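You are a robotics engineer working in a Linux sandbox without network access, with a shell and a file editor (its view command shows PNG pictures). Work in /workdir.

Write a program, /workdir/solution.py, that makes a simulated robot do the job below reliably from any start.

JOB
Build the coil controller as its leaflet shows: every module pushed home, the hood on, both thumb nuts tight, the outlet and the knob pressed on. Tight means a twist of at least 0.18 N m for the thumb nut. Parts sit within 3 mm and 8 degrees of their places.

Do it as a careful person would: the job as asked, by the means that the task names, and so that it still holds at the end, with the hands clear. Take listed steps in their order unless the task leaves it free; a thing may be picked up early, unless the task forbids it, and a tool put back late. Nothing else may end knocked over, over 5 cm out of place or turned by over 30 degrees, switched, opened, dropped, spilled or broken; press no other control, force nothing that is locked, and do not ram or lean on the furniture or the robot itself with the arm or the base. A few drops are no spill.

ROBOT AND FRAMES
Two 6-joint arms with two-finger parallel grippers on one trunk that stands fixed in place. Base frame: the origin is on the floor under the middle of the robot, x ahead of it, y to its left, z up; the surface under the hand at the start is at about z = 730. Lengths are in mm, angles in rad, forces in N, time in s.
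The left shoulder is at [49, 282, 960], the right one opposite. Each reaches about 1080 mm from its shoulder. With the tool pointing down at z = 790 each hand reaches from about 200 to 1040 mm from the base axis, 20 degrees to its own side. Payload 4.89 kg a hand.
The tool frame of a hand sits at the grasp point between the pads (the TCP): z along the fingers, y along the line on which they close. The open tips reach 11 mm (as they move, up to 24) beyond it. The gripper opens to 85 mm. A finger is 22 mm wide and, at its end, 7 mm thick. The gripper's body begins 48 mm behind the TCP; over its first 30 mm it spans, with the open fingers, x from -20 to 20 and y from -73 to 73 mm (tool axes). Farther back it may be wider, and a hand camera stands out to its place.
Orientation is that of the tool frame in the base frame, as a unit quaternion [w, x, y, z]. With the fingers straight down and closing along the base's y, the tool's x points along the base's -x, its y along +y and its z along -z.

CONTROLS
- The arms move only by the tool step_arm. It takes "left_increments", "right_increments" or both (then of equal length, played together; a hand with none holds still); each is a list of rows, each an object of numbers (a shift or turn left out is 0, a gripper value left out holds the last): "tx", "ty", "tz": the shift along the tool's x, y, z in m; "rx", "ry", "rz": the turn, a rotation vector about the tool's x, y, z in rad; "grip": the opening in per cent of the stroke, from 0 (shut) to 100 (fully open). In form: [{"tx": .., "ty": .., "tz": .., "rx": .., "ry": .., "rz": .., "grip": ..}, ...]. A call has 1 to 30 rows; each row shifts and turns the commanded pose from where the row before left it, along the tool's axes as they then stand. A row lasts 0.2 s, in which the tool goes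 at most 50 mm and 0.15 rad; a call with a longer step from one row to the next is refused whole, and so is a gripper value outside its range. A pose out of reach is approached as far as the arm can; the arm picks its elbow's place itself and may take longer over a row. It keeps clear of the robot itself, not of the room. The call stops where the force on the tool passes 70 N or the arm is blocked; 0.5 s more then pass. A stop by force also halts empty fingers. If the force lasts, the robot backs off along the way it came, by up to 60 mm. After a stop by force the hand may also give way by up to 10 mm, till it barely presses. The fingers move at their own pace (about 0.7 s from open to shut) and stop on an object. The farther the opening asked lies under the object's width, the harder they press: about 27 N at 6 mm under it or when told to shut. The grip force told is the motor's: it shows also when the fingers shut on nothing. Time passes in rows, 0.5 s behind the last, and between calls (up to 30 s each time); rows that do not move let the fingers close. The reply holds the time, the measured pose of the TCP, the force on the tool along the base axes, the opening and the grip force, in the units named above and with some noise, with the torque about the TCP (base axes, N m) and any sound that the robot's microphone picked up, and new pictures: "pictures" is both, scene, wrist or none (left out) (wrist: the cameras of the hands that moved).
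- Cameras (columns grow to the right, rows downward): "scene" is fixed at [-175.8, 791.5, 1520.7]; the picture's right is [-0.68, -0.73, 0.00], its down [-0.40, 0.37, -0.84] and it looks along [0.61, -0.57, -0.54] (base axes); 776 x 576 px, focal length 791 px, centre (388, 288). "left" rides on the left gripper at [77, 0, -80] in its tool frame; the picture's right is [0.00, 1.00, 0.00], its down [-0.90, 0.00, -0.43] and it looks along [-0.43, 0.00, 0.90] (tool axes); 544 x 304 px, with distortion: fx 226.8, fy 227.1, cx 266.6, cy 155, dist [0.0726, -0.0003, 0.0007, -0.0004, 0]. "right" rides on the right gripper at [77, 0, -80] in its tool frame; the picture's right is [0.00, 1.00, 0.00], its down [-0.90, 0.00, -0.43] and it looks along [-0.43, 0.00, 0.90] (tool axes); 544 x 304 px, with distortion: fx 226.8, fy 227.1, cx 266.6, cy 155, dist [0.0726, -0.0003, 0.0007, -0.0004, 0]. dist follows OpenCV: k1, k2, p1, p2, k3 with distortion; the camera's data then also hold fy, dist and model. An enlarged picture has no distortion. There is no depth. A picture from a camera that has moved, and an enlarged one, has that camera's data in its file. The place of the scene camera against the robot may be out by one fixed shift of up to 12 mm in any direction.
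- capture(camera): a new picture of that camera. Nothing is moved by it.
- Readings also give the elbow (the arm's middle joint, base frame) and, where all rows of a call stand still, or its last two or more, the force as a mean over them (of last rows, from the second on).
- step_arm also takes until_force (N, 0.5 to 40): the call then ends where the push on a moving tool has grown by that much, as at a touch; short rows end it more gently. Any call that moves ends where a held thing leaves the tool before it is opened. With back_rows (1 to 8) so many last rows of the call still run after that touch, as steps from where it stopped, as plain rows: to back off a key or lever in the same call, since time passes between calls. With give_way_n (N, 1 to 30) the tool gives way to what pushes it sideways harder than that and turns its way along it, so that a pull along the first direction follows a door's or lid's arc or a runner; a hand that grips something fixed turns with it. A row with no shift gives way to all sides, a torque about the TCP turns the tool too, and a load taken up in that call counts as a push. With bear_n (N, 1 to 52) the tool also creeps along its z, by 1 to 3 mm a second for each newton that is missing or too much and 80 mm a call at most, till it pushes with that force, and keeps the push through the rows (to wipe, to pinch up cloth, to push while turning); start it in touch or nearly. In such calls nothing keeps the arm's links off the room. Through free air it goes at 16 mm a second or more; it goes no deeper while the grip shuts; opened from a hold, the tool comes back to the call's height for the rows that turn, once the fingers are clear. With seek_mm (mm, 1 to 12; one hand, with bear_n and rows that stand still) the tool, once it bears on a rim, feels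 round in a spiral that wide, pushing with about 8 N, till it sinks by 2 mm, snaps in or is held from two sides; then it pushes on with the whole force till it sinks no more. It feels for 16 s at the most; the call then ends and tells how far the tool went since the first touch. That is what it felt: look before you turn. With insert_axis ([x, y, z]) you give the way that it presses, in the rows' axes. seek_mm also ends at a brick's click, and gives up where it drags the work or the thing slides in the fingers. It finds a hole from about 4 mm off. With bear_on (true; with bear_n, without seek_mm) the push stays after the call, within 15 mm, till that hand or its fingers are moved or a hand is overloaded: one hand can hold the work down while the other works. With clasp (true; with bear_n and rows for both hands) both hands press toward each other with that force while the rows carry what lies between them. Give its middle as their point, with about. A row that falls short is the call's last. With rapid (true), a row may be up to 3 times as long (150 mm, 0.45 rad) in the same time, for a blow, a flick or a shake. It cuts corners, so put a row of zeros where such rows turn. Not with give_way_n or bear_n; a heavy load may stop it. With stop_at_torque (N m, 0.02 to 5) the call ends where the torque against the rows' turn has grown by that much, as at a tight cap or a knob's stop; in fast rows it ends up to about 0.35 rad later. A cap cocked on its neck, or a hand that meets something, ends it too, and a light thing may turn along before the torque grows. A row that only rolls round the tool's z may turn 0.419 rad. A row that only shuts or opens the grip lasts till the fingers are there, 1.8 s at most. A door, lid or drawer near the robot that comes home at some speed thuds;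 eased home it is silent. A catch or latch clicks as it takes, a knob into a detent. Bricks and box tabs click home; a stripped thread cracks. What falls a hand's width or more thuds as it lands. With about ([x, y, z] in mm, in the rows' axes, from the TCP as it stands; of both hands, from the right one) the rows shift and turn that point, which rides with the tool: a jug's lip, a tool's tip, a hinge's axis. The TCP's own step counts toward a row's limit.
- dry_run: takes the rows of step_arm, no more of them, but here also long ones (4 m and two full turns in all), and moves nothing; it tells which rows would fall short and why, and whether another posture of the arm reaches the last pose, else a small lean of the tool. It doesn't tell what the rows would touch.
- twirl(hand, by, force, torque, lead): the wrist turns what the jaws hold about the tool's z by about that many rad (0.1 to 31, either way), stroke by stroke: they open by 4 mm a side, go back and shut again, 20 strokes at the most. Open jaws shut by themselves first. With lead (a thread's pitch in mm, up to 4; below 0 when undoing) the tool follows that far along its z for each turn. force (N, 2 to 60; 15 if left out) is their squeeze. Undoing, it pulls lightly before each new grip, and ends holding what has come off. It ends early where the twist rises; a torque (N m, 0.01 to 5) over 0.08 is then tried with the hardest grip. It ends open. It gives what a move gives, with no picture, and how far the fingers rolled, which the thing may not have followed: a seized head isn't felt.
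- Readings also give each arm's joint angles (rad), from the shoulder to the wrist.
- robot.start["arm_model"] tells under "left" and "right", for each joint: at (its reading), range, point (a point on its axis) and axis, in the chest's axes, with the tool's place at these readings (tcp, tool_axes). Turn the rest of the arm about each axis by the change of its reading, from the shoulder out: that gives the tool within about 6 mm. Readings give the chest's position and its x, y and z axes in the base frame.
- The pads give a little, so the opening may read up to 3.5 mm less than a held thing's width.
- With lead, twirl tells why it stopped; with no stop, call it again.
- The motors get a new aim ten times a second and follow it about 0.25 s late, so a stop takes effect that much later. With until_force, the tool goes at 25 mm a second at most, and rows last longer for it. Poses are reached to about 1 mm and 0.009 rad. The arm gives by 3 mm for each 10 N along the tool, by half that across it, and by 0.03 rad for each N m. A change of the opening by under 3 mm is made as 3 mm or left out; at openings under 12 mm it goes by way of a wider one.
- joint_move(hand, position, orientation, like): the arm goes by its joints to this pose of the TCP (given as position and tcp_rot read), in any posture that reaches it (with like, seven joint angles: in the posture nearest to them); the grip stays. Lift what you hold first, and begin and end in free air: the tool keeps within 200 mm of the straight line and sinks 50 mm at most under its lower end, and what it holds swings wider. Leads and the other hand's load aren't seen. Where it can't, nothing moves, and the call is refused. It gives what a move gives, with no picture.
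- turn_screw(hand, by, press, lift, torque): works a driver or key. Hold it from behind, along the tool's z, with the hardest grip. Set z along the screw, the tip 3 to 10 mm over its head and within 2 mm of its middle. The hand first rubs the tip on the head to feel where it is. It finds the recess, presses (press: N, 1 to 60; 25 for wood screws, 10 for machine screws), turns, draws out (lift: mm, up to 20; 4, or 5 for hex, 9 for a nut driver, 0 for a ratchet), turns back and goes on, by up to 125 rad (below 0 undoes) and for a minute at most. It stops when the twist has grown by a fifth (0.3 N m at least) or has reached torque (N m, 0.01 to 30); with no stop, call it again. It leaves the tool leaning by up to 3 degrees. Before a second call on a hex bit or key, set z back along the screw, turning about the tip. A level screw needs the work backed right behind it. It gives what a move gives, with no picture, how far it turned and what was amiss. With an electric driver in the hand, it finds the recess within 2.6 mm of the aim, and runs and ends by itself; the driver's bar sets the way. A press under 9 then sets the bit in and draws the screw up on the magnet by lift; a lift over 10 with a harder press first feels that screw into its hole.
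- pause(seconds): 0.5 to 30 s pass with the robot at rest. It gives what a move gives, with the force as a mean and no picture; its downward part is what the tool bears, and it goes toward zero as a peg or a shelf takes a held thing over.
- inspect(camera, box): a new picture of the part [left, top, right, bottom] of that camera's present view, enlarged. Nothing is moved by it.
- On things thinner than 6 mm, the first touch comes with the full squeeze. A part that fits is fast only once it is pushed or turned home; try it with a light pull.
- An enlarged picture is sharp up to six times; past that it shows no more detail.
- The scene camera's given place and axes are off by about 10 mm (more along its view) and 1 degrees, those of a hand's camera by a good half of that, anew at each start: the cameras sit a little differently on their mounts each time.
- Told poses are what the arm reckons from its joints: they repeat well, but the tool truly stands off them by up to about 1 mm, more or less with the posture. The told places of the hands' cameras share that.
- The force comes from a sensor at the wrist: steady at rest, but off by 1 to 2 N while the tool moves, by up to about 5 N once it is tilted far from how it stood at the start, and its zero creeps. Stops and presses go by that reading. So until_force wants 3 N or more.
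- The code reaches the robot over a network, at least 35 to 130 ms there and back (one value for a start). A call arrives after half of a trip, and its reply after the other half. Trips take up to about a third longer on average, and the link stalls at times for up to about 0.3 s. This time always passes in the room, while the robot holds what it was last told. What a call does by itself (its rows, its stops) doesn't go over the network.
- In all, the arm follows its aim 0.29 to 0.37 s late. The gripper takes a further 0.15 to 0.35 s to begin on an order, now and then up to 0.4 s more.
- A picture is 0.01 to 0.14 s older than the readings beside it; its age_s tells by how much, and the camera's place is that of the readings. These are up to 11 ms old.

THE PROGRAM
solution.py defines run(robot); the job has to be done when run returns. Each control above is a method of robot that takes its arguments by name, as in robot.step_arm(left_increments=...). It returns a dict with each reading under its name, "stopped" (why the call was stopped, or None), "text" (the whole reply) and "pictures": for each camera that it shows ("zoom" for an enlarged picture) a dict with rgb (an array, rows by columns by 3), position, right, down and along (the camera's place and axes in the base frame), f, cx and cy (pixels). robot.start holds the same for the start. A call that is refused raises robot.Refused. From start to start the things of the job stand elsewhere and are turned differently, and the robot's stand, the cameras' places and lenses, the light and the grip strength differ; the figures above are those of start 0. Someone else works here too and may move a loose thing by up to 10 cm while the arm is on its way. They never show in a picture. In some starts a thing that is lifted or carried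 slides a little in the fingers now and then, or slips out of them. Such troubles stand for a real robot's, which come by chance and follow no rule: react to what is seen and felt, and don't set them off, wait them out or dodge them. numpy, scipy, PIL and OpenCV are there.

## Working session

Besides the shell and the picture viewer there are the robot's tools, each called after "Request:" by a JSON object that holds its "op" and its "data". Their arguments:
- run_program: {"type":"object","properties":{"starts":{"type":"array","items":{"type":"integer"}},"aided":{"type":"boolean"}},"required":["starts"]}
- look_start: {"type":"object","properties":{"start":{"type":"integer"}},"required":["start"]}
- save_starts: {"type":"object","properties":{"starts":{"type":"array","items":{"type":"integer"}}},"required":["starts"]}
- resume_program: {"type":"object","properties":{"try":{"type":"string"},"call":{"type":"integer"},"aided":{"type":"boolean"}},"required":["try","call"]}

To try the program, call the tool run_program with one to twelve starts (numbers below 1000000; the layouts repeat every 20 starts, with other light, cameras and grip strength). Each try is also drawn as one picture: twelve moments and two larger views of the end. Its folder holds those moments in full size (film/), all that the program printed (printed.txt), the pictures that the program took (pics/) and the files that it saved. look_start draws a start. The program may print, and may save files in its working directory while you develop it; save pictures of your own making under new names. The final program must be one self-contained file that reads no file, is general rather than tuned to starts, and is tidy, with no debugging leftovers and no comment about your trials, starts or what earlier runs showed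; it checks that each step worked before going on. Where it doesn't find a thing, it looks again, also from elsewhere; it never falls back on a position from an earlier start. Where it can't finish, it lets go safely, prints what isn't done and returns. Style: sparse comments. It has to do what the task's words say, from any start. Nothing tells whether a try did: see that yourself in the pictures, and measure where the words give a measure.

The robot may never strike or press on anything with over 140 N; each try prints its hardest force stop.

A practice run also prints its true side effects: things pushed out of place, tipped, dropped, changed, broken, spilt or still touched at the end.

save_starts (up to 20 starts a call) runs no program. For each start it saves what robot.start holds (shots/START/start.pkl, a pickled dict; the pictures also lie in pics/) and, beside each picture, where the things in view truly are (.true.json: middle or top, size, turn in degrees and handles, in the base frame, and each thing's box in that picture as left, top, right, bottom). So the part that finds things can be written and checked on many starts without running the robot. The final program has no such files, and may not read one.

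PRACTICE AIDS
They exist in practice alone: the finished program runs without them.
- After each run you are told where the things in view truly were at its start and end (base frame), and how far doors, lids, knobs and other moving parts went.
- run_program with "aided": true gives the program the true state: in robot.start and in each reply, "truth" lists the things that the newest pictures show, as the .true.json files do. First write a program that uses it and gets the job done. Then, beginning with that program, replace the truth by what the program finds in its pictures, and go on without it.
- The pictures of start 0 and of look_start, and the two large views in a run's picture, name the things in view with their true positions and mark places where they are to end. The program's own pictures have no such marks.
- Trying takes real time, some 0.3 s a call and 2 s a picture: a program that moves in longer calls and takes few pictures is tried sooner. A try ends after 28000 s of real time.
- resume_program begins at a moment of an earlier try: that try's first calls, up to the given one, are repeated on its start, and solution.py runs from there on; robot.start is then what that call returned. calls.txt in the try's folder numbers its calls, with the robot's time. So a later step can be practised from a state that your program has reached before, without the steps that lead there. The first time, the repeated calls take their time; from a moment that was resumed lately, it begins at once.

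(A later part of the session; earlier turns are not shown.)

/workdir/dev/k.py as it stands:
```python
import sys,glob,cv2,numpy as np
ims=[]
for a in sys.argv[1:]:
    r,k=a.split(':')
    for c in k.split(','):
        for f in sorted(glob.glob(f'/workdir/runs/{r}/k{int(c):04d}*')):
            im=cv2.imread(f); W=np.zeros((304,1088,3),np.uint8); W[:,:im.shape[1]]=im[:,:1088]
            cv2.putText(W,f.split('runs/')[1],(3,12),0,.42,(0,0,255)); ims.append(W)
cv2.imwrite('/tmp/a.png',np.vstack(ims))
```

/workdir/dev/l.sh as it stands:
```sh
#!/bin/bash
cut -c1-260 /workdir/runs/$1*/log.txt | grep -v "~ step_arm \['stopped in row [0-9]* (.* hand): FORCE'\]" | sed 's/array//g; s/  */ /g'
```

View /tmp/a.png

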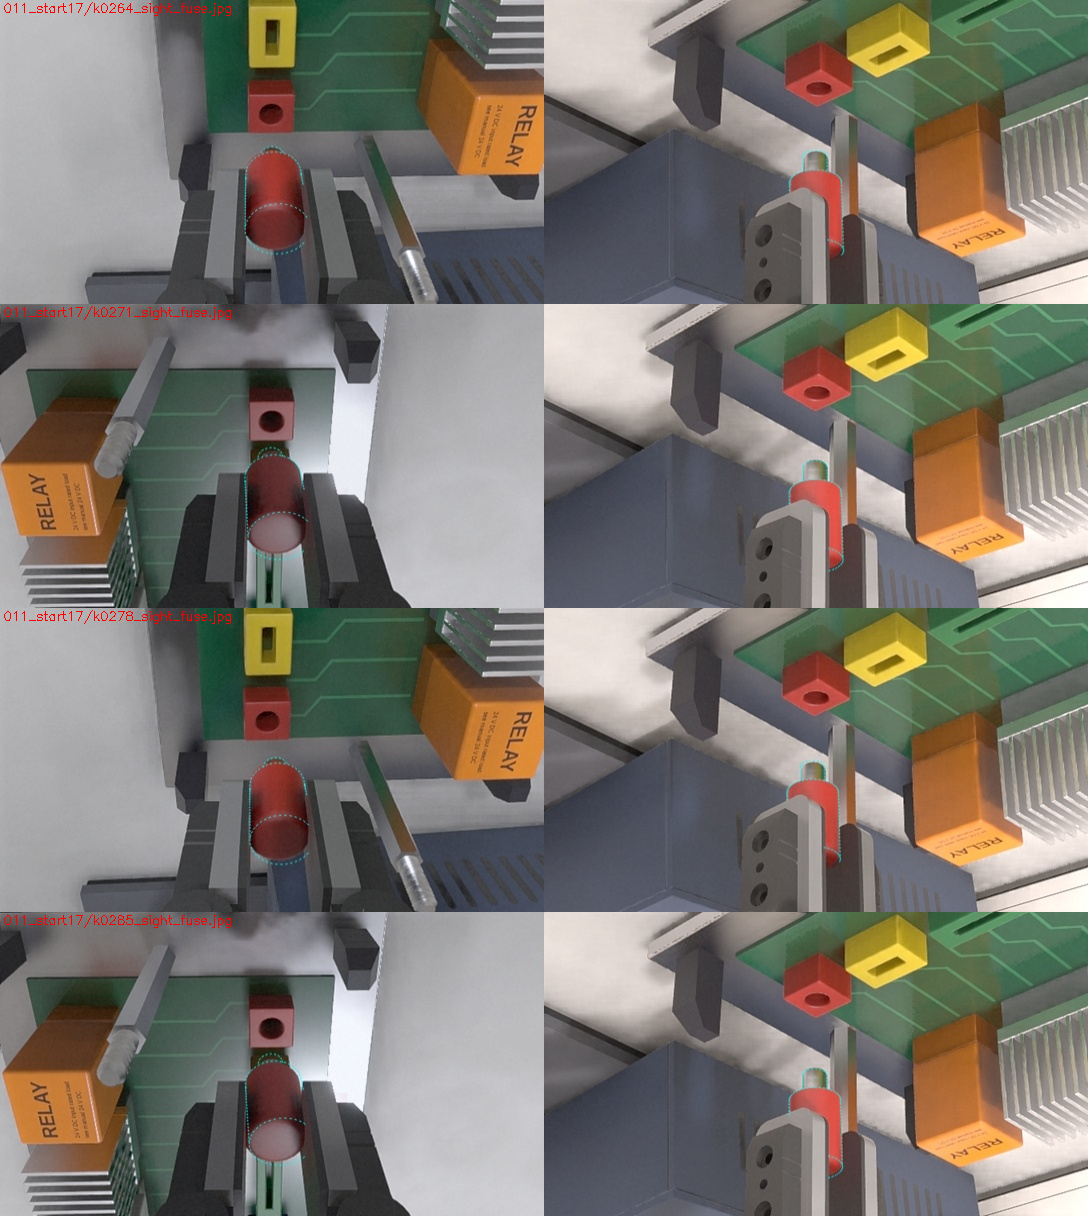

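```bash
cd /workdir && dev/l.sh 011_start17 | head -12; echo; dev/l.sh 011_start14 | grep -n "FITTED\|TROUBLE\|rss" | head -40; dev/l.sh 011_start14 | grep -i "outlet" | head -8;  dev/l.sh 011_start14 | grep -i "twist test\|twirl" | head -30
```

```text
[12 t25] calibrated left [657.99 80.17 729.74 0. -0. -1.57] 0.91
[21 t44] calibrated right [657.75 80.27 729.52 0. -0. -1.57] 0.89
[46 t77] tray 0.85 [667.85 325.23 730. -0. 0. 1.57]
[46 t77] tray 0.62 [ 668.25 -174.14 729.99 -0. 0. 1.57]
[46 t77] sightings hood [([ 722., -107., 775.]), ([ 688., -107., 777.]), ([ 697., -133., 779.]), ([ 738., -119., 779.])]
[50 t87] examine hood [ 719.79 -110.23 736.96 0.06 0.1 3.14] [0.79 0.75] 0.86 0.97
[50 t87] sightings relay [([780., 174., 741.])]
[56 t100] examine relay [782.13 187.92 741.94 1.56 -0.13 -0.09] [0.76 0.83] 1.0 0.99
[56 t100] sightings fuse [([562., 352., 736.])]
[62 t111] examine fuse [566.3 361.92 737.71 1.63 -0.25 -0.42] [0.8 0.76] 1.0 0.98
[62 t111] sightings control card [([729., 375., 761.])]
[67 t122] examine control card [728.15 375.02 745.33 -0. -0. 1.57] [0.71 0.87] 0.69 1.0

46:[151 t331] FITTED relay
60:[181 t385] FITTED heat sink
78:[217 t435] FITTED power module
93:[256 t512] FITTED fuse
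112:[320 t636] FITTED probe module
131:[380 t750] FITTED control card
147:[414 t802] FITTED capacitor
159:[443 t858] FITTED hood
183:[494 t1094] FITTED thumb nut
215:[563 t1376] FITTED thumb nut
216:[565 t1378] TROUBLE the fingers find no room at the outlet
218:[572 t1405] TROUBLE the fingers find no room at the outlet
220:[578 t1428] TROUBLE the fingers find no room at the outlet
222:[584 t1450] TROUBLE the fingers find no room at the outlet
224:[590 t1475] TROUBLE the fingers find no room at the outlet
231:[616 t1534] TROUBLE the fingers find no room at the outlet
237:[641 t1585] TROUBLE the fingers find no room at the outlet
242:[659 t1625] TROUBLE the fingers find no room at the outlet
244:[665 t1653] TROUBLE the fingers find no room at the outlet
246:[671 t1684] TROUBLE the fingers find no room at the outlet
253:[694 t1748] TROUBLE the fingers find no room at the outlet
255:[700 t1772] TROUBLE the fingers find no room at the outlet
256:[703 t1791] rss 241 real 1728.54 cpu 299.62
[103 t230] sightings outlet [([534., 226., 742.]), ([703., 216., 742.]), ([704., 241., 742.]), ([540., 264., 742.])]
[107 t241] examine outlet [560.01 237.46 764.97 -0.19 -2.01 -2.22] [0.78 0.58] 1.0 0.96
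[111 t250] examine outlet [695.7 185.03 733.66 0.94 1.28 1.01] [0.72 0.6 ] 1.0 0.58
[565 t1378] TROUBLE the fingers find no room at the outlet
[572 t1405] examine outlet [695.88 208.37 732.82 1.43 0.95 1.55] [0.69 0.59] 1.0 0.55
[572 t1405] TROUBLE the fingers find no room at the outlet
[578 t1428] examine outlet [696.24 212.64 731.9 0.92 1.39 0.9 ] [0.86 0.63] 1.0 0.5
[578 t1428] TROUBLE the fingers find no room at the outlet
[482 t992] ~ twirl ['fingers rolled: 19.373', 'strokes: 7']
[482 t992] twirl 0.63 38.7 None
[483 t1057] ~ twirl ['fingers rolled: 15.708', 'strokes: 6']
[483 t1057] twirl -2.37 35.8 None
[485 t1084] ~ twirl ['fingers rolled: 2.635', 'strokes: 3', 'stopped: the twist at the wrist rose to the torque asked for']
[485 t1084] twirl -1.47 37.1 the twist at the wrist rose to the torque asked for
[488 t1089] twist test True [0.22 0.02 0.01 0. 0. 0.01] 24.3 [0.05, 0.08, -0.05]
[553 t1268] ~ twirl ['fingers rolled: 19.722', 'strokes: 7']
[553 t1268] twirl 2.41 38.7 None
[554 t1332] ~ twirl ['fingers rolled: 15.708', 'strokes: 6']
[554 t1332] twirl 0.11 38.7 None
[555 t1367] ~ twirl ['fingers rolled: 3.159', 'strokes: 4', 'stopped: the twist at the wrist rose to the torque asked for']
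[555 t1367] twirl -0.99 39.0 the twist at the wrist rose to the torque asked for
[557 t1370] twist test True [ 0. 0. 0. 0. -0. 0.04] 24.0 [-0.02, -0.07, -0.19]
```

```bash
cd /workdir && dev/l.sh 011_start9 | grep  "FITTED\|TROUBLE\|rss" | head -40; dev/l.sh 011_start9 | awk '/FITTED hood/{f=1} f' | head -90 | cut -c1-220
```

```text
[158 t327] FITTED relay
[192 t391] FITTED heat sink
[223 t436] FITTED power module
[273 t547] TROUBLE the fuse could not be lined up
[297 t593] TROUBLE the fuse slipped out of the right hand
[356 t700] FITTED fuse
[366 t724] TROUBLE the left hand missed the probe module
[417 t813] FITTED probe module
[419 t815] TROUBLE the fingers find no room at the control card
[467 t905] FITTED control card
[503 t975] TROUBLE the capacitor cannot be fitted as it is held
[531 t1031] TROUBLE the capacitor cannot be fitted as it is held
[584 t1130] FITTED capacitor
[612 t1177] FITTED hood
[662 t1302] TROUBLE the thumb nut does not tighten
[680 t1355] TROUBLE the thumb nut leaves no room for the other hand
[739 t1655] FITTED thumb nut
[788 t1828] TROUBLE the thumb nut does not tighten
[852 t1933] rss 241 real 1752.36 cpu 222.29
[612 t1177] FITTED hood
[614 t1179] grasp thumb nut right fit 1.62 [ 0. 0. 31.61 1.2 -2.9 -0. ] 35.0
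[618 t1190] pick thumb nut 0.34 0.74 0.87
[620 t1195] took 25.9 [ 0.22 0.6 0.24 -0.01 -0. 0.01]
[627 t1206] anchor [-0.61 -1.16 -0. -0. -0. 0. ] [([-0.03, -0.01, -0.03]), ([ 0.4 , 0.46, -0.03])] [0.61 0.38] 0.65
[627 t1206] sight thumb nut [-0.56 0.04 -0.92 0.02 -0. -0. ] [0.64 0.37]
[631 t1210] anchor [ 0.45 0.16 0. -0. -0. -0. ] [([-0.36, 0.31, 0.16]), ([0.49, 0.23, 0.33])] [0.48 0.4 ] 0.6
[631 t1210] sight thumb nut [ 0.87 -0.46 1.05 -0.02 -0.01 -0. ] [0.64 0.43]
[634 t1214] contact [ 0.74 0.55 -12.13 0. -0. -0. ]
[635 t1237] ~ twirl ['fingers rolled: 3.665', 'strokes: 2', 'stopped: the grip shut on nothing']
[635 t1237] twirl 9.54 0.0 the grip shut on nothing
[637 t1242] twist test False [-0.08 0.05 -0.3 0. 0.01 0.45] 0.0 [0.01, 0.09, 0.0]
[639 t1247] ~ twirl ['fingers rolled: 0.0', 'strokes: 0', 'stopped: the jaws are shut, and hold nothing']
[639 t1247] twirl 9.84 0.0 the jaws are shut, and hold nothing
[641 t1252] twist test False [-0.01 0. 0.3 -0. -0. 0.46] 0.0 [0.0, 0.07, 0.0]
[643 t1256] ~ twirl ['fingers rolled: 0.0', 'strokes: 0', 'stopped: the jaws are shut, and hold nothing']
[643 t1256] twirl 9.44 0.0 the jaws are shut, and hold nothing
[645 t1261] twist test False [ 0.2 0.03 -0.1 0. 0.01 0.44] 0.0 [0.02, 0.1, 0.01]
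[647 t1266] ~ twirl ['fingers rolled: 0.0', 'strokes: 0', 'stopped: the jaws are shut, and hold nothing']
[647 t1266] twirl 9.44 0.0 the jaws are shut, and hold nothing
[649 t1271] twist test False [-0.18 -0.26 -0.1 -0. -0. 0.45] 0.0 [-0.01, 0.06, -0.01]
[651 t1276] ~ twirl ['fingers rolled: 0.0', 'strokes: 0', 'stopped: the jaws are shut, and hold nothing']
[651 t1276] twirl 9.54 0.0 the jaws are shut, and hold nothing
[653 t1281] twist test False [ 0.14 0. -0.1 0. -0. 0.45] 0.0 [0.02, 0.11, 0.02]
[655 t1286] ~ twirl ['fingers rolled: 0.0', 'strokes: 0', 'stopped: the jaws are shut, and hold nothing']
[655 t1286] twirl 9.64 0.0 the jaws are shut, and hold nothing
[657 t1291] twist test False [-0.07 0.72 -0.11 -0. -0. 0.45] 0.0 [-0.06, 0.06, 0.0]
[659 t1296] ~ twirl ['fingers rolled: 0.0', 'strokes: 0', 'stopped: the jaws are shut, and hold nothing']
[659 t1296] twirl 9.74 0.0 the jaws are shut, and hold nothing
[661 t1300] twist test False [-0.09 0.11 0.2 -0. 0. 0.45] 0.0 [-0.03, 0.09, -0.01]
[662 t1302] TROUBLE the thumb nut does not tighten
[669 t1318] examine thumb nut [655.6 175.33 838.85 1.6 0.24 -0.23] [0.54 0.43] 0.0 0.98
[671 t1323] sightings thumb nut [([652., 122., 811.])]
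[675 t1328] examine thumb nut [656.24 131.19 810.02 1.54 -0.32 -0.34] [0.5 0.54] 0.86 1.0
[675 t1328] grasp thumb nut left pass 6.9 [-0.24 15.61 -1. 1.2 1.22 -1.2 ] 35.0
[677 t1349] pick thumb nut 0.6 0.46 0.89
[679 t1354] took 23.9 [ 0.5 -0.41 -0.24 0. -0. 0. ]
[680 t1355] TROUBLE the thumb nut leaves no room for the other hand
[694 t1382] examine thumb nut [499.71 131.32 741.35 1.55 -0.23 -0.43] [0.59 0.47] 0.89 0.99
[694 t1382] grasp thumb nut left pass 9.08 [-2.22 16.86 -7.21 0.87 0.99 -1.25] 35.0
[698 t1420] pick thumb nut 0.68 0.54 1.0
[700 t1425] took 23.9 [ 0.54 -0.36 -0.47 0. -0. 0. ]
[707 t1435] sight thumb nut [-2.77 -0.59 -0.6 -0.01 0.08 -0.02] [0.64 0.71]
[710 t1441] taken over 25.2 10 [ 0.05 -0.46 -0.26 0. -0. -0.01] [2.2 1.3 0.9]
[720 t1458] anchor [-0.17 0.05 -0. 0. -0. -0. ] [([-0.45, 0. , -0.04]), ([ 0.28, 0.48, -0.18])] [0.63 0.43] 0.67
[720 t1458] sight thumb nut [ 1.57 -0.29 0. 0.02 -0.03 -0. ] [0.61 0.5 ]
[724 t1462] anchor [-0.13 -0.14 -0. -0. -0. -0. ] [([-0.07, 0.22, 0.11]), ([0.4 , 0.36, 0.07])] [0.47 0.37] 0.61
[724 t1462] sight thumb nut [ 0.19 0.56 -0.03 0.01 -0. -0. ] [0.61 0.52]
[728 t1468] contact [ 1.07 0.56 -11.56 0. -0. 0. ]
[729 t1534] ~ twirl ['fingers rolled: 19.373', 'strokes: 7']
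[729 t1534] twirl 8.0 37.3 None
[730 t1600] ~ twirl ['fingers rolled: 15.708', 'strokes: 6']
[730 t1600] twirl 5.5 36.4 None
[731 t1647] ~ twirl ['fingers rolled: 6.65', 'strokes: 5', 'stopped: the twist at the wrist rose to the torque asked for']
[731 t1647] twirl 5.4 36.4 the twist at the wrist rose to the torque asked for
[733 t1650] ~ step_arm ['stopped in row 3 (right hand): the torque grew by the amount asked; the commanded pose is now the measured one']
[733 t1650] twist test True [ 0. 0. 0. -0. -0. 0.01] 24.5 [0.0, 0.09, -0.03]
[739 t1655] anchor [-0.16 0.15 -0. -0. -0. -0. ] [([-0. , -0.08, -0.02]), ([-0. , -0.23, 0.24])] [0.78 0.34] 0.65
[739 t1655] home thumb nut [-0.13 0.94 -0.31 0.01 0.01 0. ] [0.69 0.6 ]
[739 t1655] FITTED thumb nut
[741 t1658] grasp thumb nut right fit 2.08 [ 0. 0. 31.61 1.57 2.72 -0. ] 35.0
[745 t1670] pick thumb nut 0.22 0.75 0.87
[747 t1674] took 23.9 [-0.12 -0.47 0.42 -0. 0. 0. ]
[755 t1690] anchor [-0.41 -0.18 0. -0. 0. 0. ] [([-0.09, -0.17, -0.05]), ([ 0.14, -0.21, 0.41])] [0.65 0.72] 0.75
[755 t1690] sight thumb nut [-0.88 0.25 -1.09 0.01 0.03 0. ] [0.57 0.46]
[759 t1693] anchor [ 0.06 -0.15 0. -0. -0. 0. ] [([ 0.04, -0.03, 0.01]), ([0.41, 0.23, 0.28])] [0.61 0.65] 0.75
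[759 t1693] sight thumb nut [ 0.32 0.02 0.03 0. 0.01 -0. ] [0.59 0.52]
[760 t1695] contact [ -0.03 -0.33 -11.25 0. 0.01 0. ]
[761 t1718] ~ twirl ['fingers rolled: 3.84', 'strokes: 2', 'stopped: the grip shut on nothing']
[761 t1718] twirl 12.74 10.8 the grip shut on nothing
[763 t1723] twist test False [-1.56 0.65 -0.24 -0.01 -0.01 0.45] 10.4 [0.14, 0.15, 0.08]
[765 t1747] ~ twirl ['fingers rolled: 2.618', 'strokes: 2', 'stopped: the grip shut on nothing']
[765 t1747] twirl 17.64 0.0 the grip shut on nothing
[767 t1752] twist test False [ 0.02 -0.14 -0.01 0. 0. 0.45] 0.0 [-0.02, 0.09, 0.03]
[769 t1757] ~ twirl ['fingers rolled: 0.0', 'strokes: 0', 'stopped: the jaws are shut, and hold nothing']
[769 t1757] twirl 17.74 0.0 the jaws are shut, and hold nothing
[771 t1762] twist test False [-0.08 -0.27 -0.01 0. 0. 0.45] 0.0 [-0.04, 0.13, 0.02]
[773 t1792] ~ twirl ['fingers rolled: 0.14', 'strokes: 1', 'stopped: the grip shut on nothing']
[773 t1792] twirl 17.84 0.0 the grip shut on nothing
[775 t1797] twist test False [ 0.07 -0.11 -0.31 0. 0. 0.45] 0.0 [-0.04, 0.1, 0.03]
[777 t1801] ~ twirl ['fingers rolled: 0.0', 'strokes: 0', 'stopped: the jaws are shut, and hold nothing']
[777 t1801] twirl 18.04 0.0 the jaws are shut, and hold nothing
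[779 t1806] twist test False [-0.03 0.14 0.01 0. -0. 0.45] 0.0 [0.0, 0.1, 0.04]
[781 t1811] ~ twirl ['fingers rolled: 0.0', 'strokes: 0', 'stopped: the jaws are shut, and hold nothing']
[781 t1811] twirl 18.14 0.0 the jaws are shut, and hold nothing
[783 t1816] twist test False [-0.17 -0.11 0.3 0. 0. 0.45] 0.0 [0.01, 0.11, 0.0]
[785 t1821] ~ twirl ['fingers rolled: 0.0', 'strokes: 0', 'stopped: the jaws are shut, and hold nothing']
[785 t1821] twirl 17.84 0.0 the jaws are shut, and hold nothing
[787 t1826] twist test False [-0.08 -0.29 -0.31 0. 0. 0.45] 0.0 [-0.04, -0.03, 0.0]
[788 t1828] TROUBLE the thumb nut does not tighten
```

```bash
cd /workdir && python3 dev/k.py 011_start9:627,631,724,755,759; for r in runs/011_* runs/010_*; do echo $r; awk '/FITTED hood/{f=1} f' $r/log.txt | grep "contact\|twirl [0-9-]\|home thumb\|twist test" | cut -c1-130 | head -12; done
```

```text
runs/011_start0
[664 t1387] contact [-0.36  0.46 -6.45  0.   -0.    0.  ]
[665 t1455] twirl 2.75 36.0 None
[666 t1519] twirl 1.15 36.0 None
[667 t1546] twirl -0.65 36.0 the twist at the wrist rose to the torque asked for
[669 t1549] twist test True [0.   0.   0.   0.   0.   0.03] 24.0 [0.08, -0.08, -0.23]
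[675 t1554] home thumb nut [-0.53 -0.49  0.84  0.    0.01  0.  ] [0.55 0.58]
[702 t1595] contact [-0.27  0.18 -5.99 -0.   -0.   -0.01]
[703 t1663] twirl 4.1 39.2 None
[704 t1728] twirl 1.1 37.2 None
[705 t1763] twirl 0.5 36.4 the twist at the wrist rose to the torque asked for
[707 t1766] twist test True [0.   0.   0.   0.   0.   0.01] 24.0 [0.04, -0.12, -0.17]
[713 t1771] home thumb nut [-0.16 -0.5  -0.09  0.01 -0.01  0.  ] [0.72 0.61]
runs/011_start1
[513 t953] contact [-0.02 -0.2  -5.86 -0.    0.    0.  ]
[514 t1021] twirl 2.46 39.2 None
[515 t1085] twirl -1.24 36.1 None
[517 t1113] twirl -0.34 36.1 the twist at the wrist rose to the torque asked for
[519 t1116] twist test True [-0.12  0.07  0.    0.    0.    0.04] 24.0 [-0.07, -0.04, -0.22]
[525 t1121] home thumb nut [ 0.09 -0.05 -0.52  0.01 -0.01 -0.  ] [0.72 0.65]
[548 t1156] contact [ 0.76  0.64 -6.07 -0.01 -0.   -0.  ]
[549 t1224] twirl 3.18 38.1 None
[550 t1289] twirl 1.28 36.1 None
[551 t1315] twirl 1.38 36.1 the twist at the wrist rose to the torque asked for
[553 t1318] twist test True [0.   0.   0.   0.   0.   0.02] 24.0 [-0.09, -0.1, -0.2]
[559 t1323] home thumb nut [ 0.78  0.09 -0.59  0.01 -0.01  0.  ] [0.71 0.64]
runs/011_start14
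[481 t925] contact [ 0.08 -0.28 -6.54  0.    0.    0.01]
[482 t992] twirl 0.63 38.7 None
[483 t1057] twirl -2.37 35.8 None
[485 t1084] twirl -1.47 37.1 the twist at the wrist rose to the torque asked for
[488 t1089] twist test True [0.22 0.02 0.01 0.   0.   0.01] 24.3 [0.05, 0.08, -0.05]
[494 t1094] home thumb nut [ 0.44 -0.08 -0.68  0.01  0.01 -0.  ] [0.7  0.55]
[552 t1200] contact [ 0.15 -0.1  -5.81 -0.   -0.   -0.  ]
[553 t1268] twirl 2.41 38.7 None
[554 t1332] twirl 0.11 38.7 None
[555 t1367] twirl -0.99 39.0 the twist at the wrist rose to the torque asked for
[557 t1370] twist test True [ 0.    0.    0.    0.   -0.    0.04] 24.0 [-0.02, -0.07, -0.19]
[563 t1376] home thumb nut [ 0.22 -0.06 -0.36  0.   -0.01  0.01] [0.71 0.65]
runs/011_start17
runs/011_start2
[466 t875] contact [  0.24  -0.18 -10.62  -0.    -0.    -0.  ]
[467 t944] twirl 6.92 38.8 None
[468 t1009] twirl 4.52 38.8 None
[469 t1056] twirl 3.82 39.1 the twist at the wrist rose to the torque asked for
[471 t1061] twist test True [-0.09 -0.04  0.   -0.    0.    0.14] 23.9 [-0.1, -0.08, -0.09]
[477 t1067] home thumb nut [ 0.27 -1.2  -0.39 -0.01  0.01  0.  ] [0.72 0.64]
[508 t1112] contact [ 0.29 -0.54 -6.08  0.   -0.   -0.  ]
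[509 t1181] twirl 3.84 36.0 None
[510 t1246] twirl 0.94 36.0 None
[511 t1272] twirl 0.64 37.2 the twist at the wrist rose to the torque asked for
[513 t1275] twist test True [ 0.    0.    0.   -0.   -0.    0.03] 23.9 [-0.06, 0.01, -0.27]
[519 t1280] home thumb nut [ 0.72 -0.35 -0.35  0.01 -0.    0.01] [0.7  0.64]
runs/011_start3
runs/011_start5
[435 t857] contact [  0.46   0.15 -11.38   0.01   0.     0.  ]
[436 t923] twirl 8.96 38.5 None
[437 t987] twirl 6.76 36.4 None
[438 t1033] twirl 5.96 36.4 the twist at the wrist rose to the torque asked for
[440 t1037] twist test True [ 0.    0.    0.1  -0.    0.    0.02] 24.4 [0.09, 0.04, -0.04]
[446 t1043] home thumb nut [ 0.58  0.97 -0.76  0.   -0.01 -0.02] [0.71 0.63]
[469 t1085] contact [ -0.2   -0.34 -11.15   0.     0.     0.  ]
[470 t1153] twirl 8.76 38.7 None
[471 t1217] twirl 6.86 38.7 None
[472 t1263] twirl 6.46 39.3 the twist at the wrist rose to the torque asked for
[474 t1266] twist test True [0.   0.   0.   0.   0.   0.01] 23.9 [-0.01, 0.01, -0.11]
[480 t1272] home thumb nut [ 0.82  0.19 -0.59 -0.01 -0.01  0.01] [0.67 0.59]
runs/011_start9
[634 t1214] contact [  0.74   0.55 -12.13   0.    -0.    -0.  ]
[635 t1237] twirl 9.54 0.0 the grip shut on nothing
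[637 t1242] twist test False [-0.08  0.05 -0.3   0.    0.01  0.45] 0.0 [0.01, 0.09, 0.0]
[639 t1247] twirl 9.84 0.0 the jaws are shut, and hold nothing
[641 t1252] twist test False [-0.01  0.    0.3  -0.   -0.    0.46] 0.0 [0.0, 0.07, 0.0]
[643 t1256] twirl 9.44 0.0 the jaws are shut, and hold nothing
[645 t1261] twist test False [ 0.2   0.03 -0.1   0.    0.01  0.44] 0.0 [0.02, 0.1, 0.01]
[647 t1266] twirl 9.44 0.0 the jaws are shut, and hold nothing
[649 t1271] twist test False [-0.18 -0.26 -0.1  -0.   -0.    0.45] 0.0 [-0.01, 0.06, -0.01]
[651 t1276] twirl 9.54 0.0 the jaws are shut, and hold nothing
[653 t1281] twist test False [ 0.14  0.   -0.1   0.   -0.    0.45] 0.0 [0.02, 0.11, 0.02]
[655 t1286] twirl 9.64 0.0 the jaws are shut, and hold nothing
runs/010_start18
runs/010_start4
[604 t1227] contact [-0.33 -0.31 -6.76 -0.   -0.    0.  ]
[612 t1384] home thumb nut [ 0.4   0.63  0.14  0.01 -0.02 -0.  ] [0.71 0.65]
[635 t1423] contact [ 0.07  0.7  -6.34 -0.    0.   -0.  ]
[643 t1580] home thumb nut [ 0.28 -0.53  0.04  0.01 -0.01  0.  ] [0.68 0.6 ]
[666 t1620] contact [ 0.65 -0.03 -7.02 -0.   -0.   -0.  ]
[708 t1700] contact [ 0.28  0.04 -5.64  0.   -0.    0.  ]
```

View /tmp/a.png

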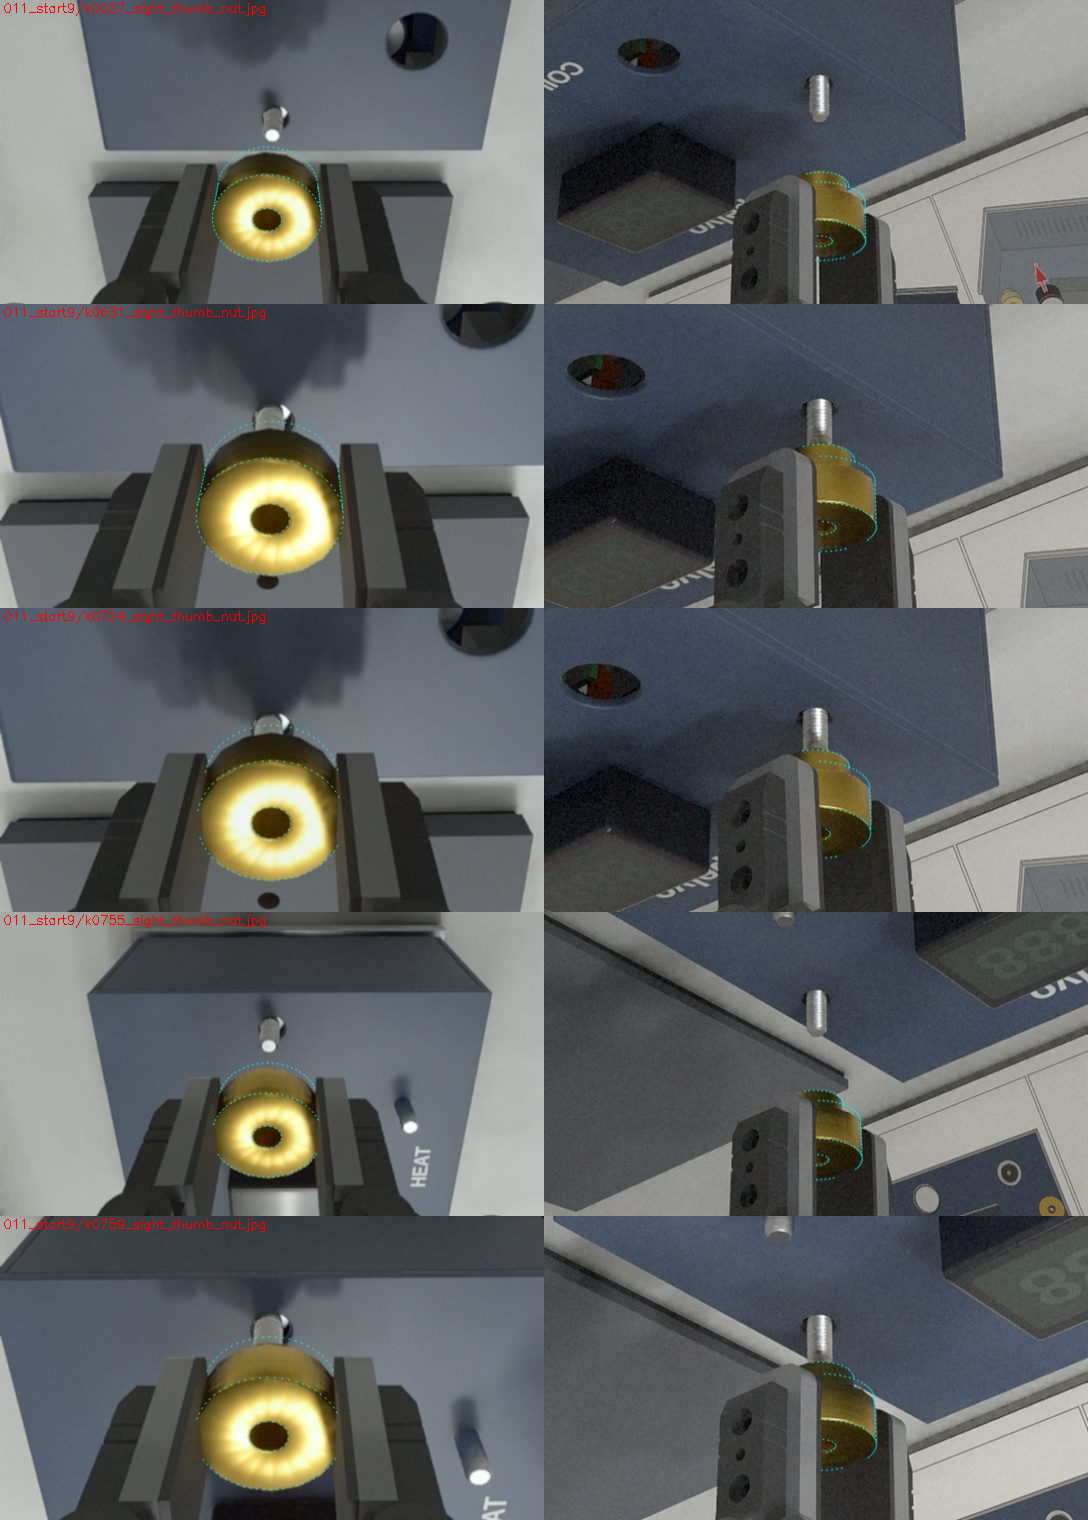

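```bash
cd /workdir && dev/l.sh 011_start14 | head -45 | cut -c1-200; grep -h "tray" runs/01[01]*/log.txt
```

```text
[13 t29] calibrated left [608.17 -69.44 729.79 -0. -0. -1.57] 0.89
[22 t50] calibrated right [607.67 -69.96 729.47 -0. -0. -1.57] 0.82
[47 t83] tray 0.78 [617.38 175.06 730. -0. 0. 1.57]
[47 t83] tray 0.64 [661.61 -41.07 730.02 0. 0. 0. ]
[47 t83] sightings hood [([ 696., -288., 773.]), ([ 670., -271., 771.]), ([ 580., -307., 775.]), ([ 603., -335., 769.])]
[51 t93] examine hood [ 693.29 -289.91 737.53 0.02 0.09 1.55] [0.52 0.72] 0.87 0.97
[51 t93] sightings relay [([653., 337., 740.])]
[56 t103] examine relay [654.59 322.23 741.62 0.11 -2.22 -2.18] [0.81 0.82] 1.0 0.99
[56 t103] sightings fuse [([501., 23., 736.])]
[62 t114] examine fuse [511.19 18.68 736.9 0.8 -1.53 -1.38] [0.73 0.64] 1.0 0.99
[62 t114] sightings control card [([721., 124., 738.]), ([705., 111., 736.]), ([703., 136., 763.])]
[68 t127] examine control card [707.74 113.27 746.56 1.19 1.91 1.59] [0.87 0.81] 0.61 0.86
[68 t127] sightings capacitor [([617., 236., 760.])]
[73 t137] examine capacitor [616.96 235.5 745.8 -0. 0.04 0. ] [0.78 0.81] 0.65 0.99
[73 t137] sightings probe module [([508., 192., 736.])]
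[78 t150] examine probe module [517.14 201.95 737.02 1.48 -0.58 -0.56] [0.91 0.76] 1.0 0.99
[78 t150] sightings thumb nut []
[78 t150] sightings thumb nut []
[78 t150] sightings power module [([558., 225., 762.]), ([541., 248., 761.]), ([695., 248., 762.]), ([541., 102., 762.])]
[83 t168] examine power module [557.87 225.36 745.43 0.01 -0.01 -1.57] [0.86 0.94] 1.0 1.0
[83 t168] sightings heat sink [([617., 167., 762.]), ([540., 256., 762.]), ([544., 90., 763.]), ([697., 256., 762.])]
[87 t190] examine heat sink [617.73 167.14 745.83 -0.01 0. 1.57] [0.92 0.82] 1.0 1.0
[87 t190] sightings knob [([537., 251., 761.]), ([559., 193., 761.]), ([537., 99., 761.]), ([684., 262., 762.])]
[91 t203] examine knob [558.52 229.42 761.12 -1.55 0.32 0.32] [0.95 0.49] 1.0 1.0
[95 t212] examine knob [557.54 221.08 753.19 1.6 0.02 -0.03] [0.9 0.76] 1.0 0.99
[99 t221] examine knob [540.97 80.14 741.03 0. 2.27 2.17] [0.45 0.5 ] 1.0 0.82
[103 t230] examine knob [693.17 270.53 741.52 1.57 -0.33 0.32] [0.72 0.43] 1.0 0.99
[103 t230] sightings outlet [([534., 226., 742.]), ([703., 216., 742.]), ([704., 241., 742.]), ([540., 264., 742.])]
[107 t241] examine outlet [560.01 237.46 764.97 -0.19 -2.01 -2.22] [0.78 0.58] 1.0 0.96
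[111 t250] examine outlet [695.7 185.03 733.66 0.94 1.28 1.01] [0.72 0.6 ] 1.0 0.58
[113 t253] grasp relay left pass 4.48 [ 0. 15.61 5. 1.21 1.21 -1.21] 35.0
[116 t261] pick relay 0.96 0.75 1.0
[118 t266] took 25.9 [-0.56 -0.59 0.27 0. -0.01 -0. ]
[125 t282] sight relay [ 1.35 -0.29 -0.28 -0.02 -0.03 -0.01] [0.55 0.84]
[128 t288] taken over 24.0 10 [ 0.02 0.18 0.69 0. 0. -0. ] [-0.2 2.3 -0.8]
[139 t314] anchor [-0.36 0.11 -0. -0. 0. 0. ] [([ 0.08, -0.05, -0.01]), ([-0.15, -0.06, 0.02])] [0.75 0.86] 0.86
[139 t314] sight relay [-0.58 0.79 0.02 0.02 0.01 -0.01] [0.63 0.78]
[143 t318] anchor [ 0.27 -0.13 0. 0. -0. 0. ] [([-0.05, 0.24, 0.11]), ([-0.1 , -0.05, 0.23])] [0.69 0.8 ] 0.82
[143 t318] sight relay [ 0.12 -0.02 0.05 0. 0. 0. ] [0.68 0.7 ]
[144 t320] contact [-0.29 0.01 -7.76 -0. 0. -0. ]
[145 t323] bear 14 4.36 [-3.2 -1.5 12.9]
[146 t326] ~ step_arm ['heard: snap']
[146 t326] bear 26 0.15 [-6.7 -2.8 24.2]
[151 t331] anchor [-0.21 0.15 0. -0. 0. -0. ] [([ 0.05, -0.32, -0.16]), ([0.1 , 0.06, 0.17])] [0.7 0.76] 0.85
[151 t331] home relay [ 0.13 -0.11 -0.48 -0. -0.03 0.01] [0.79 0.65]
[46 t74] tray 0.82 [617.96 274.67 730.    -0.    -0.     1.57]
[46 t74] tray 0.66 [ 618.19 -239.67  730.01   -0.     -0.      1.52]
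[46 t76] tray 0.84 [667.61 325.18 730.    -0.    -0.     1.57]
[46 t76] tray 0.69 [ 672.49 -202.59  730.01    0.     -0.      1.55]
[46 t77] tray 0.79 [618.17 275.05 730.01  -0.    -0.     1.57]
[46 t77] tray 0.72 [ 617.49 -239.97  730.      0.     -0.      1.64]
[48 t80] tray 0.81 [617.86 275.31 729.99  -0.     0.     1.57]
[48 t80] tray 0.7 [ 628.58 -248.5   730.02    0.     -0.      1.69]
[47 t83] tray 0.78 [617.38 175.06 730.    -0.     0.     1.57]
[47 t83] tray 0.64 [661.61 -41.07 730.02   0.     0.     0.  ]
[46 t77] tray 0.85 [667.85 325.23 730.    -0.     0.     1.57]
[46 t77] tray 0.62 [ 668.25 -174.14  729.99   -0.      0.      1.57]
[46 t78] tray 0.78 [666.61 326.44 730.    -0.     0.     1.57]
[46 t78] tray 0.68 [ 690.24 -198.71  730.     -0.      0.      1.56]
[46 t77] tray 0.8 [667.77 325.63 729.98  -0.    -0.     1.57]
[46 t77] tray 0.7 [ 675.77 -158.25  730.     -0.      0.      1.66]
[47 t85] tray 0.89 [716.49 275.39 729.98  -0.     0.     1.57]
[47 t85] tray 0.71 [ 725.84 -231.14  729.99   -0.      0.      1.54]
[47 t76] tray 0.84 [667.59 325.79 730.    -0.     0.     1.57]
[47 t76] tray 0.67 [ 677.67 -202.92  730.     -0.      0.      1.59]
```

```bash
cd /workdir && for r in 011_start0 011_start1 011_start2 011_start5 011_start3 011_start9; do echo == $r; dev/l.sh $r | grep -v "could not be lined" | grep -B3 "TROUBLE" | grep -v "twirl\|twist test\|anchor" | cut -c1-170 | head -60; done
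```

```text
== 011_start0
[229 t463] sight fuse [ 1.07 0.12 -1.17 -0. -0.05 0.01] [0.56 0.78]
[232 t470] taken over 14.8 10 [ 0.06 0.03 0.19 0. -0. 0. ] [-1.1 2.2 -1.1]
[237 t482] ~ step_arm ['heard: thud', 'stopped in row 12 (right hand): the held thing left the tool; the commanded pose is now the measured one']
[237 t482] TROUBLE the fuse slipped out of the right hand
--
[248 t516] pick fuse 1.2 0.7 1.0
[250 t520] took 14.8 [-0.02 -0.12 -0.69 -0. -0. -0. ]
[257 t537] sight fuse [ 1.42 -0.09 -1.9 0. 0. -0.01] [0.57 0.76]
[257 t537] TROUBLE the fuse leaves no room for the other hand
--
[276 t594] pick fuse 1.06 0.78 1.0
[278 t599] took 14.8 [-0.17 0.78 0.73 -0. 0. -0. ]
[285 t612] sight fuse [ 1.75 -0.17 -2.79 -0. -0.01 0. ] [0.59 0.75]
[285 t612] TROUBLE the fuse leaves no room for the other hand
--
[476 t999] sight capacitor [-0.39 -0.1 0.25 -0. 0.02 0.07] [0.67 0.63]
[481 t1004] sight capacitor [-2.02 0.25 -0.09 0.02 0.01 1.58] [0.69 0.65]
[481 t1004] TROUBLE the capacitor cannot be fitted as it is held
--
[514 t1070] examine capacitor [568.97 67.1 780.08 -0.73 1.8 1.72] [0.49 0.37] 0.58 0.98
[516 t1079] sightings capacitor [([590., 94., 762.])]
[520 t1086] examine capacitor [577.01 64.78 750.25 -0.88 -1.62 -1.6 ] [0.44 0.47] 0.84 1.0
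[520 t1086] TROUBLE the fingers find no room at the capacitor
--
[537 t1154] examine capacitor [440.96 62.14 738.76 0.01 -0.05 -0.32] [0.93 0.78] 0.5 0.98
[537 t1154] grasp capacitor left fit 0.05 [ 0. 0. 37.93 0. 3.14 -0. ] 29.0
[541 t1164] pick capacitor 0.84 0.7 0.44
[541 t1164] TROUBLE the capacitor is no longer where it was
--
[551 t1181] examine capacitor [579.35 65. 744.09 -0.42 1.99 2. ] [0.51 0.47] 0.87 1.0
[551 t1181] grasp capacitor left pass 9.09 [-8. 18.26 5. 0.9 1.38 -0.9 ] 29.0
[554 t1197] pick capacitor 0.86 0.39 0.14
[554 t1197] TROUBLE the capacitor is no longer where it was
== 011_start1
[251 t504] pick fuse 0.91 0.7 1.0
[253 t508] took 14.7 [ 0.59 0.72 0.14 -0. -0. 0. ]
[260 t518] sight fuse [ 1.75 0.13 -1.55 -0. 0.01 -0.02] [0.57 0.76]
[260 t518] TROUBLE the fuse leaves no room for the other hand
--
[349 t668] FITTED probe module
[351 t670] grasp control card left move 12.1 [-3. 16.45 12. 0. 2.22 -2.22] 51.0
[355 t680] pick control card 1.11 0.22 0.43
[355 t680] TROUBLE the control card is no longer where it was
--
[422 t796] FITTED control card
[424 t799] grasp capacitor left fit 0.03 [ 0. 0. 37.93 0. 3.14 -0. ] 29.0
[428 t808] pick capacitor 0.59 0.29 0.31
[428 t808] TROUBLE the capacitor is no longer where it was
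--
[563 t1376] home thumb nut [ 0.22 -0.06 -0.36 0. -0.01 0.01] [0.71 0.65]
[563 t1376] FITTED thumb nut
[565 t1378] TROUBLE the fingers find no room at the outlet
[572 t1405] examine outlet [695.88 208.37 732.82 1.43 0.95 1.55] [0.69 0.59] 1.0 0.55
[572 t1405] TROUBLE the fingers find no room at the outlet
[578 t1428] examine outlet [696.24 212.64 731.9 0.92 1.39 0.9 ] [0.86 0.63] 1.0 0.5
[578 t1428] TROUBLE the fingers find no room at the outlet
[584 t1450] examine outlet [695.9 180.58 733.02 0.94 1.28 1.01] [0.71 0.62] 1.0 0.54
[584 t1450] TROUBLE the fingers find no room at the outlet
[590 t1475] examine outlet [696.41 158.4 731.86 1.22 1.18 1.22] [0.82 0.63] 1.0 0.47
[590 t1475] TROUBLE the fingers find no room at the outlet
--
[606 t1517] sightings outlet [([714., 224., 743.]), ([702., 259., 758.])]
[611 t1525] examine outlet [696.21 240.62 731.58 1.26 1.2 1.21] [0.8 0.63] 1.0 0.44
[616 t1534] examine outlet [696.73 258. 739.31 -0.2 -2.06 -2.18] [0.6 0.67] 1.0 0.98
[616 t1534] TROUBLE the fingers find no room at the outlet
--
[629 t1564] examine outlet [695.16 234.37 737.23 1.24 1.21 1.18] [0.7 0.14] 1.0 0.78
[635 t1575] examine outlet [696.17 257.46 735.26 -0. 2.27 2.17] [0.79 0.58] 1.0 0.62
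[641 t1585] examine outlet [695.74 258.32 741.24 -0.19 -2.01 -2.21] [0.63 0.65] 1.0 0.96
[641 t1585] TROUBLE the fingers find no room at the outlet
--
[649 t1609] sightings outlet [([714., 215., 742.]), ([701., 166., 742.])]
[654 t1616] examine outlet [695.35 222.17 733.76 1.29 1.11 1.46] [0.7 0.49] 1.0 0.57
[659 t1625] examine outlet [696.25 133.33 732.07 1.13 1.24 1.12] [0.84 0.63] 1.0 0.48
[659 t1625] TROUBLE the fingers find no room at the outlet
[665 t1653] examine outlet [696.53 101.48 731.19 1.37 1.08 1.36] [0.83 0.59] 1.0 0.45
[665 t1653] TROUBLE the fingers find no room at the outlet
[671 t1684] examine outlet [696.17 93.13 732.06 1.38 1.07 1.35] [0.81 0.62] 1.0 0.49
[671 t1684] TROUBLE the fingers find no room at the outlet
--
[687 t1736] examine outlet [696.62 98.16 730.98 1.45 1.06 1.42] [0.87 0.61] 1.0 0.44
[689 t1740] sightings outlet [([715., 180., 741.])]
[694 t1748] examine outlet [695.65 167.57 733.58 1.29 1.13 1.46] [0.72 0.63] 1.0 0.56
[694 t1748] TROUBLE the fingers find no room at the outlet
[700 t1772] examine outlet [696.01 197.35 733.25 0.94 1.27 1.01] [0.71 0.65] 1.0 0.56
[700 t1772] TROUBLE the fingers find no room at the outlet
== 011_start2
[134 t273] FITTED relay
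[136 t275] grasp heat sink left fit 0.01 [ 0. 0. 39.61 0. 3.14 -0. ] 35.0
[140 t287] pick heat sink 0.56 0.55 1.0
[140 t287] TROUBLE the heat sink is no longer where it was
[146 t295] examine heat sink [667.53 317.77 746.06 0. 0.01 1.57] [0.92 0.81] 1.0 1.0
[146 t295] grasp heat sink left fit 0.01 [ 0. 0. 39.61 0. 3.14 -0. ] 35.0
[149 t302] pick heat sink 0.45 0.53 1.0
[149 t302] TROUBLE the heat sink is no longer where it was
--
[323 t628] FITTED probe module
[325 t631] grasp control card left fit 0.01 [ 0. 0. 41.2 0. 3.14 -0. ] 21.0
[329 t642] pick control card 0.5 0.33 0.36
[329 t642] TROUBLE the control card is no longer where it was
== 011_start5
== 011_start3
[194 t390] pick fuse 0.68 0.8 1.0
[196 t394] took 30.7 [ 0.5 0.29 0.76 -0. 0. -0. ]
[200 t403] ~ step_arm ['stopped in row 8 (left hand): the held thing left the tool; the commanded pose is now the measured one']
[200 t403] TROUBLE the fuse slipped out of the left hand
--
[322 t645] pick probe module 0.05 0.81 1.0
[324 t650] took 20.5 [-0.02 -0.66 -0.51 0. 0. -0.01]
[327 t656] ~ step_arm ['heard: thud', 'stopped in row 13 (left hand): the held thing left the tool; the commanded pose is now the measured one']
[327 t656] TROUBLE the probe module slipped out of the left hand
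--
[338 t674] examine probe module [628.1 51.17 741.51 -0.05 -0.01 -1.57] [0.54 0.56] 0.92 0.98
[338 t674] grasp probe module right fit 0.54 [ 0. 0. 38.2 3.14 -0. 0. ] 24.0
[341 t681] pick probe module 0.61 0.35 0.65
[341 t681] TROUBLE the probe module is no longer where it was
[347 t694] examine probe module [628.05 51.24 752.48 2.17 2.19 0.15] [0.73 0.61] 1.0 0.71
[347 t694] TROUBLE the fingers find no room at the probe module
[353 t716] examine probe module [628.02 51.36 751.86 2.21 2.21 0.02] [0.8 0.63] 1.0 0.75
[353 t716] TROUBLE the fingers find no room at the probe module
[359 t739] examine probe module [626.85 51.63 744.04 0.03 -0.02 1.57] [0.5 0.62] 0.73 0.99
[359 t739] grasp probe module right fit 0.54 [ 0. 0. 38.2 3.14 -0. 0. ] 24.0
[362 t746] pick probe module 0.84 0.41 0.73
[362 t746] TROUBLE the probe module is no longer where it was
[368 t754] examine probe module [627.41 51.4 752.02 -2.21 -2.21 0.03] [0.78 0.68] 1.0 0.76
[368 t754] TROUBLE the fingers find no room at the probe module
[374 t774] examine probe module [627.55 51.37 751.65 -2.22 -2.21 0.04] [0.81 0.67] 1.0 0.72
[374 t774] TROUBLE the fingers find no room at the probe module
--
[503 t1036] sight capacitor [-0.34 -0.05 -0.22 0. 0.01 -0.01] [0.62 0.67]
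[507 t1040] sight capacitor [-1.26 0.86 -0.06 0.03 -0.01 1.58] [0.72 0.7 ]
[507 t1040] TROUBLE the capacitor cannot be fitted as it is held
== 011_start9
[292 t584] pick fuse 0.39 0.56 0.98
[294 t589] took 15.1 [-0.62 0. 0.64 -0. 0. 0.01]
[297 t593] ~ step_arm ['heard: thud', 'stopped in row 7 (right hand): the held thing left the tool; the commanded pose is now the measured one']
[297 t593] TROUBLE the fuse slipped out of the right hand
--
[356 t700] FITTED fuse
[358 t703] grasp probe module left pass 5.34 [ 0. 19.93 1. 1.21 1.21 -1.21] 29.0
[362 t716] pick probe module 0.51 0.76 1.0
[366 t724] TROUBLE the left hand missed the probe module
--
[417 t813] home probe module [ 0.4 -0.29 -0.62 -0.01 -0.02 -0.02] [0.82 0.73]
[417 t813] FITTED probe module
[419 t815] TROUBLE the fingers find no room at the control card
--
[499 t972] sight capacitor [ 0.31 -0.34 -0.11 0. -0. -0.28] [0.68 0.69]
[503 t975] sight capacitor [-1.53 0.09 0.47 0.02 0. 1.42] [0.75 0.62]
[503 t975] TROUBLE the capacitor cannot be fitted as it is held
--
[524 t1020] took 20.0 [ 0. 0.08 -0.22 -0.01 -0. -0. ]
[531 t1031] sight capacitor [ 0.81 -0.2 -1.22 0.01 0.01 0.28] [0.58 0.64]
[531 t1031] TROUBLE the capacitor cannot be fitted as it is held
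--
[662 t1302] TROUBLE the thumb nut does not tighten
--
[675 t1328] grasp thumb nut left pass 6.9 [-0.24 15.61 -1. 1.2 1.22 -1.2 ] 35.0
[677 t1349] pick thumb nut 0.6 0.46 0.89
[679 t1354] took 23.9 [ 0.5 -0.41 -0.24 0. -0. 0. ]
[680 t1355] TROUBLE the thumb nut leaves no room for the other hand
--
[788 t1828] TROUBLE the thumb nut does not tighten
```

```bash
cd /workdir && python3 dev/k.py 011_start0:476,481 011_start3:503,507 011_start9:499
```

```text
(no output)
```

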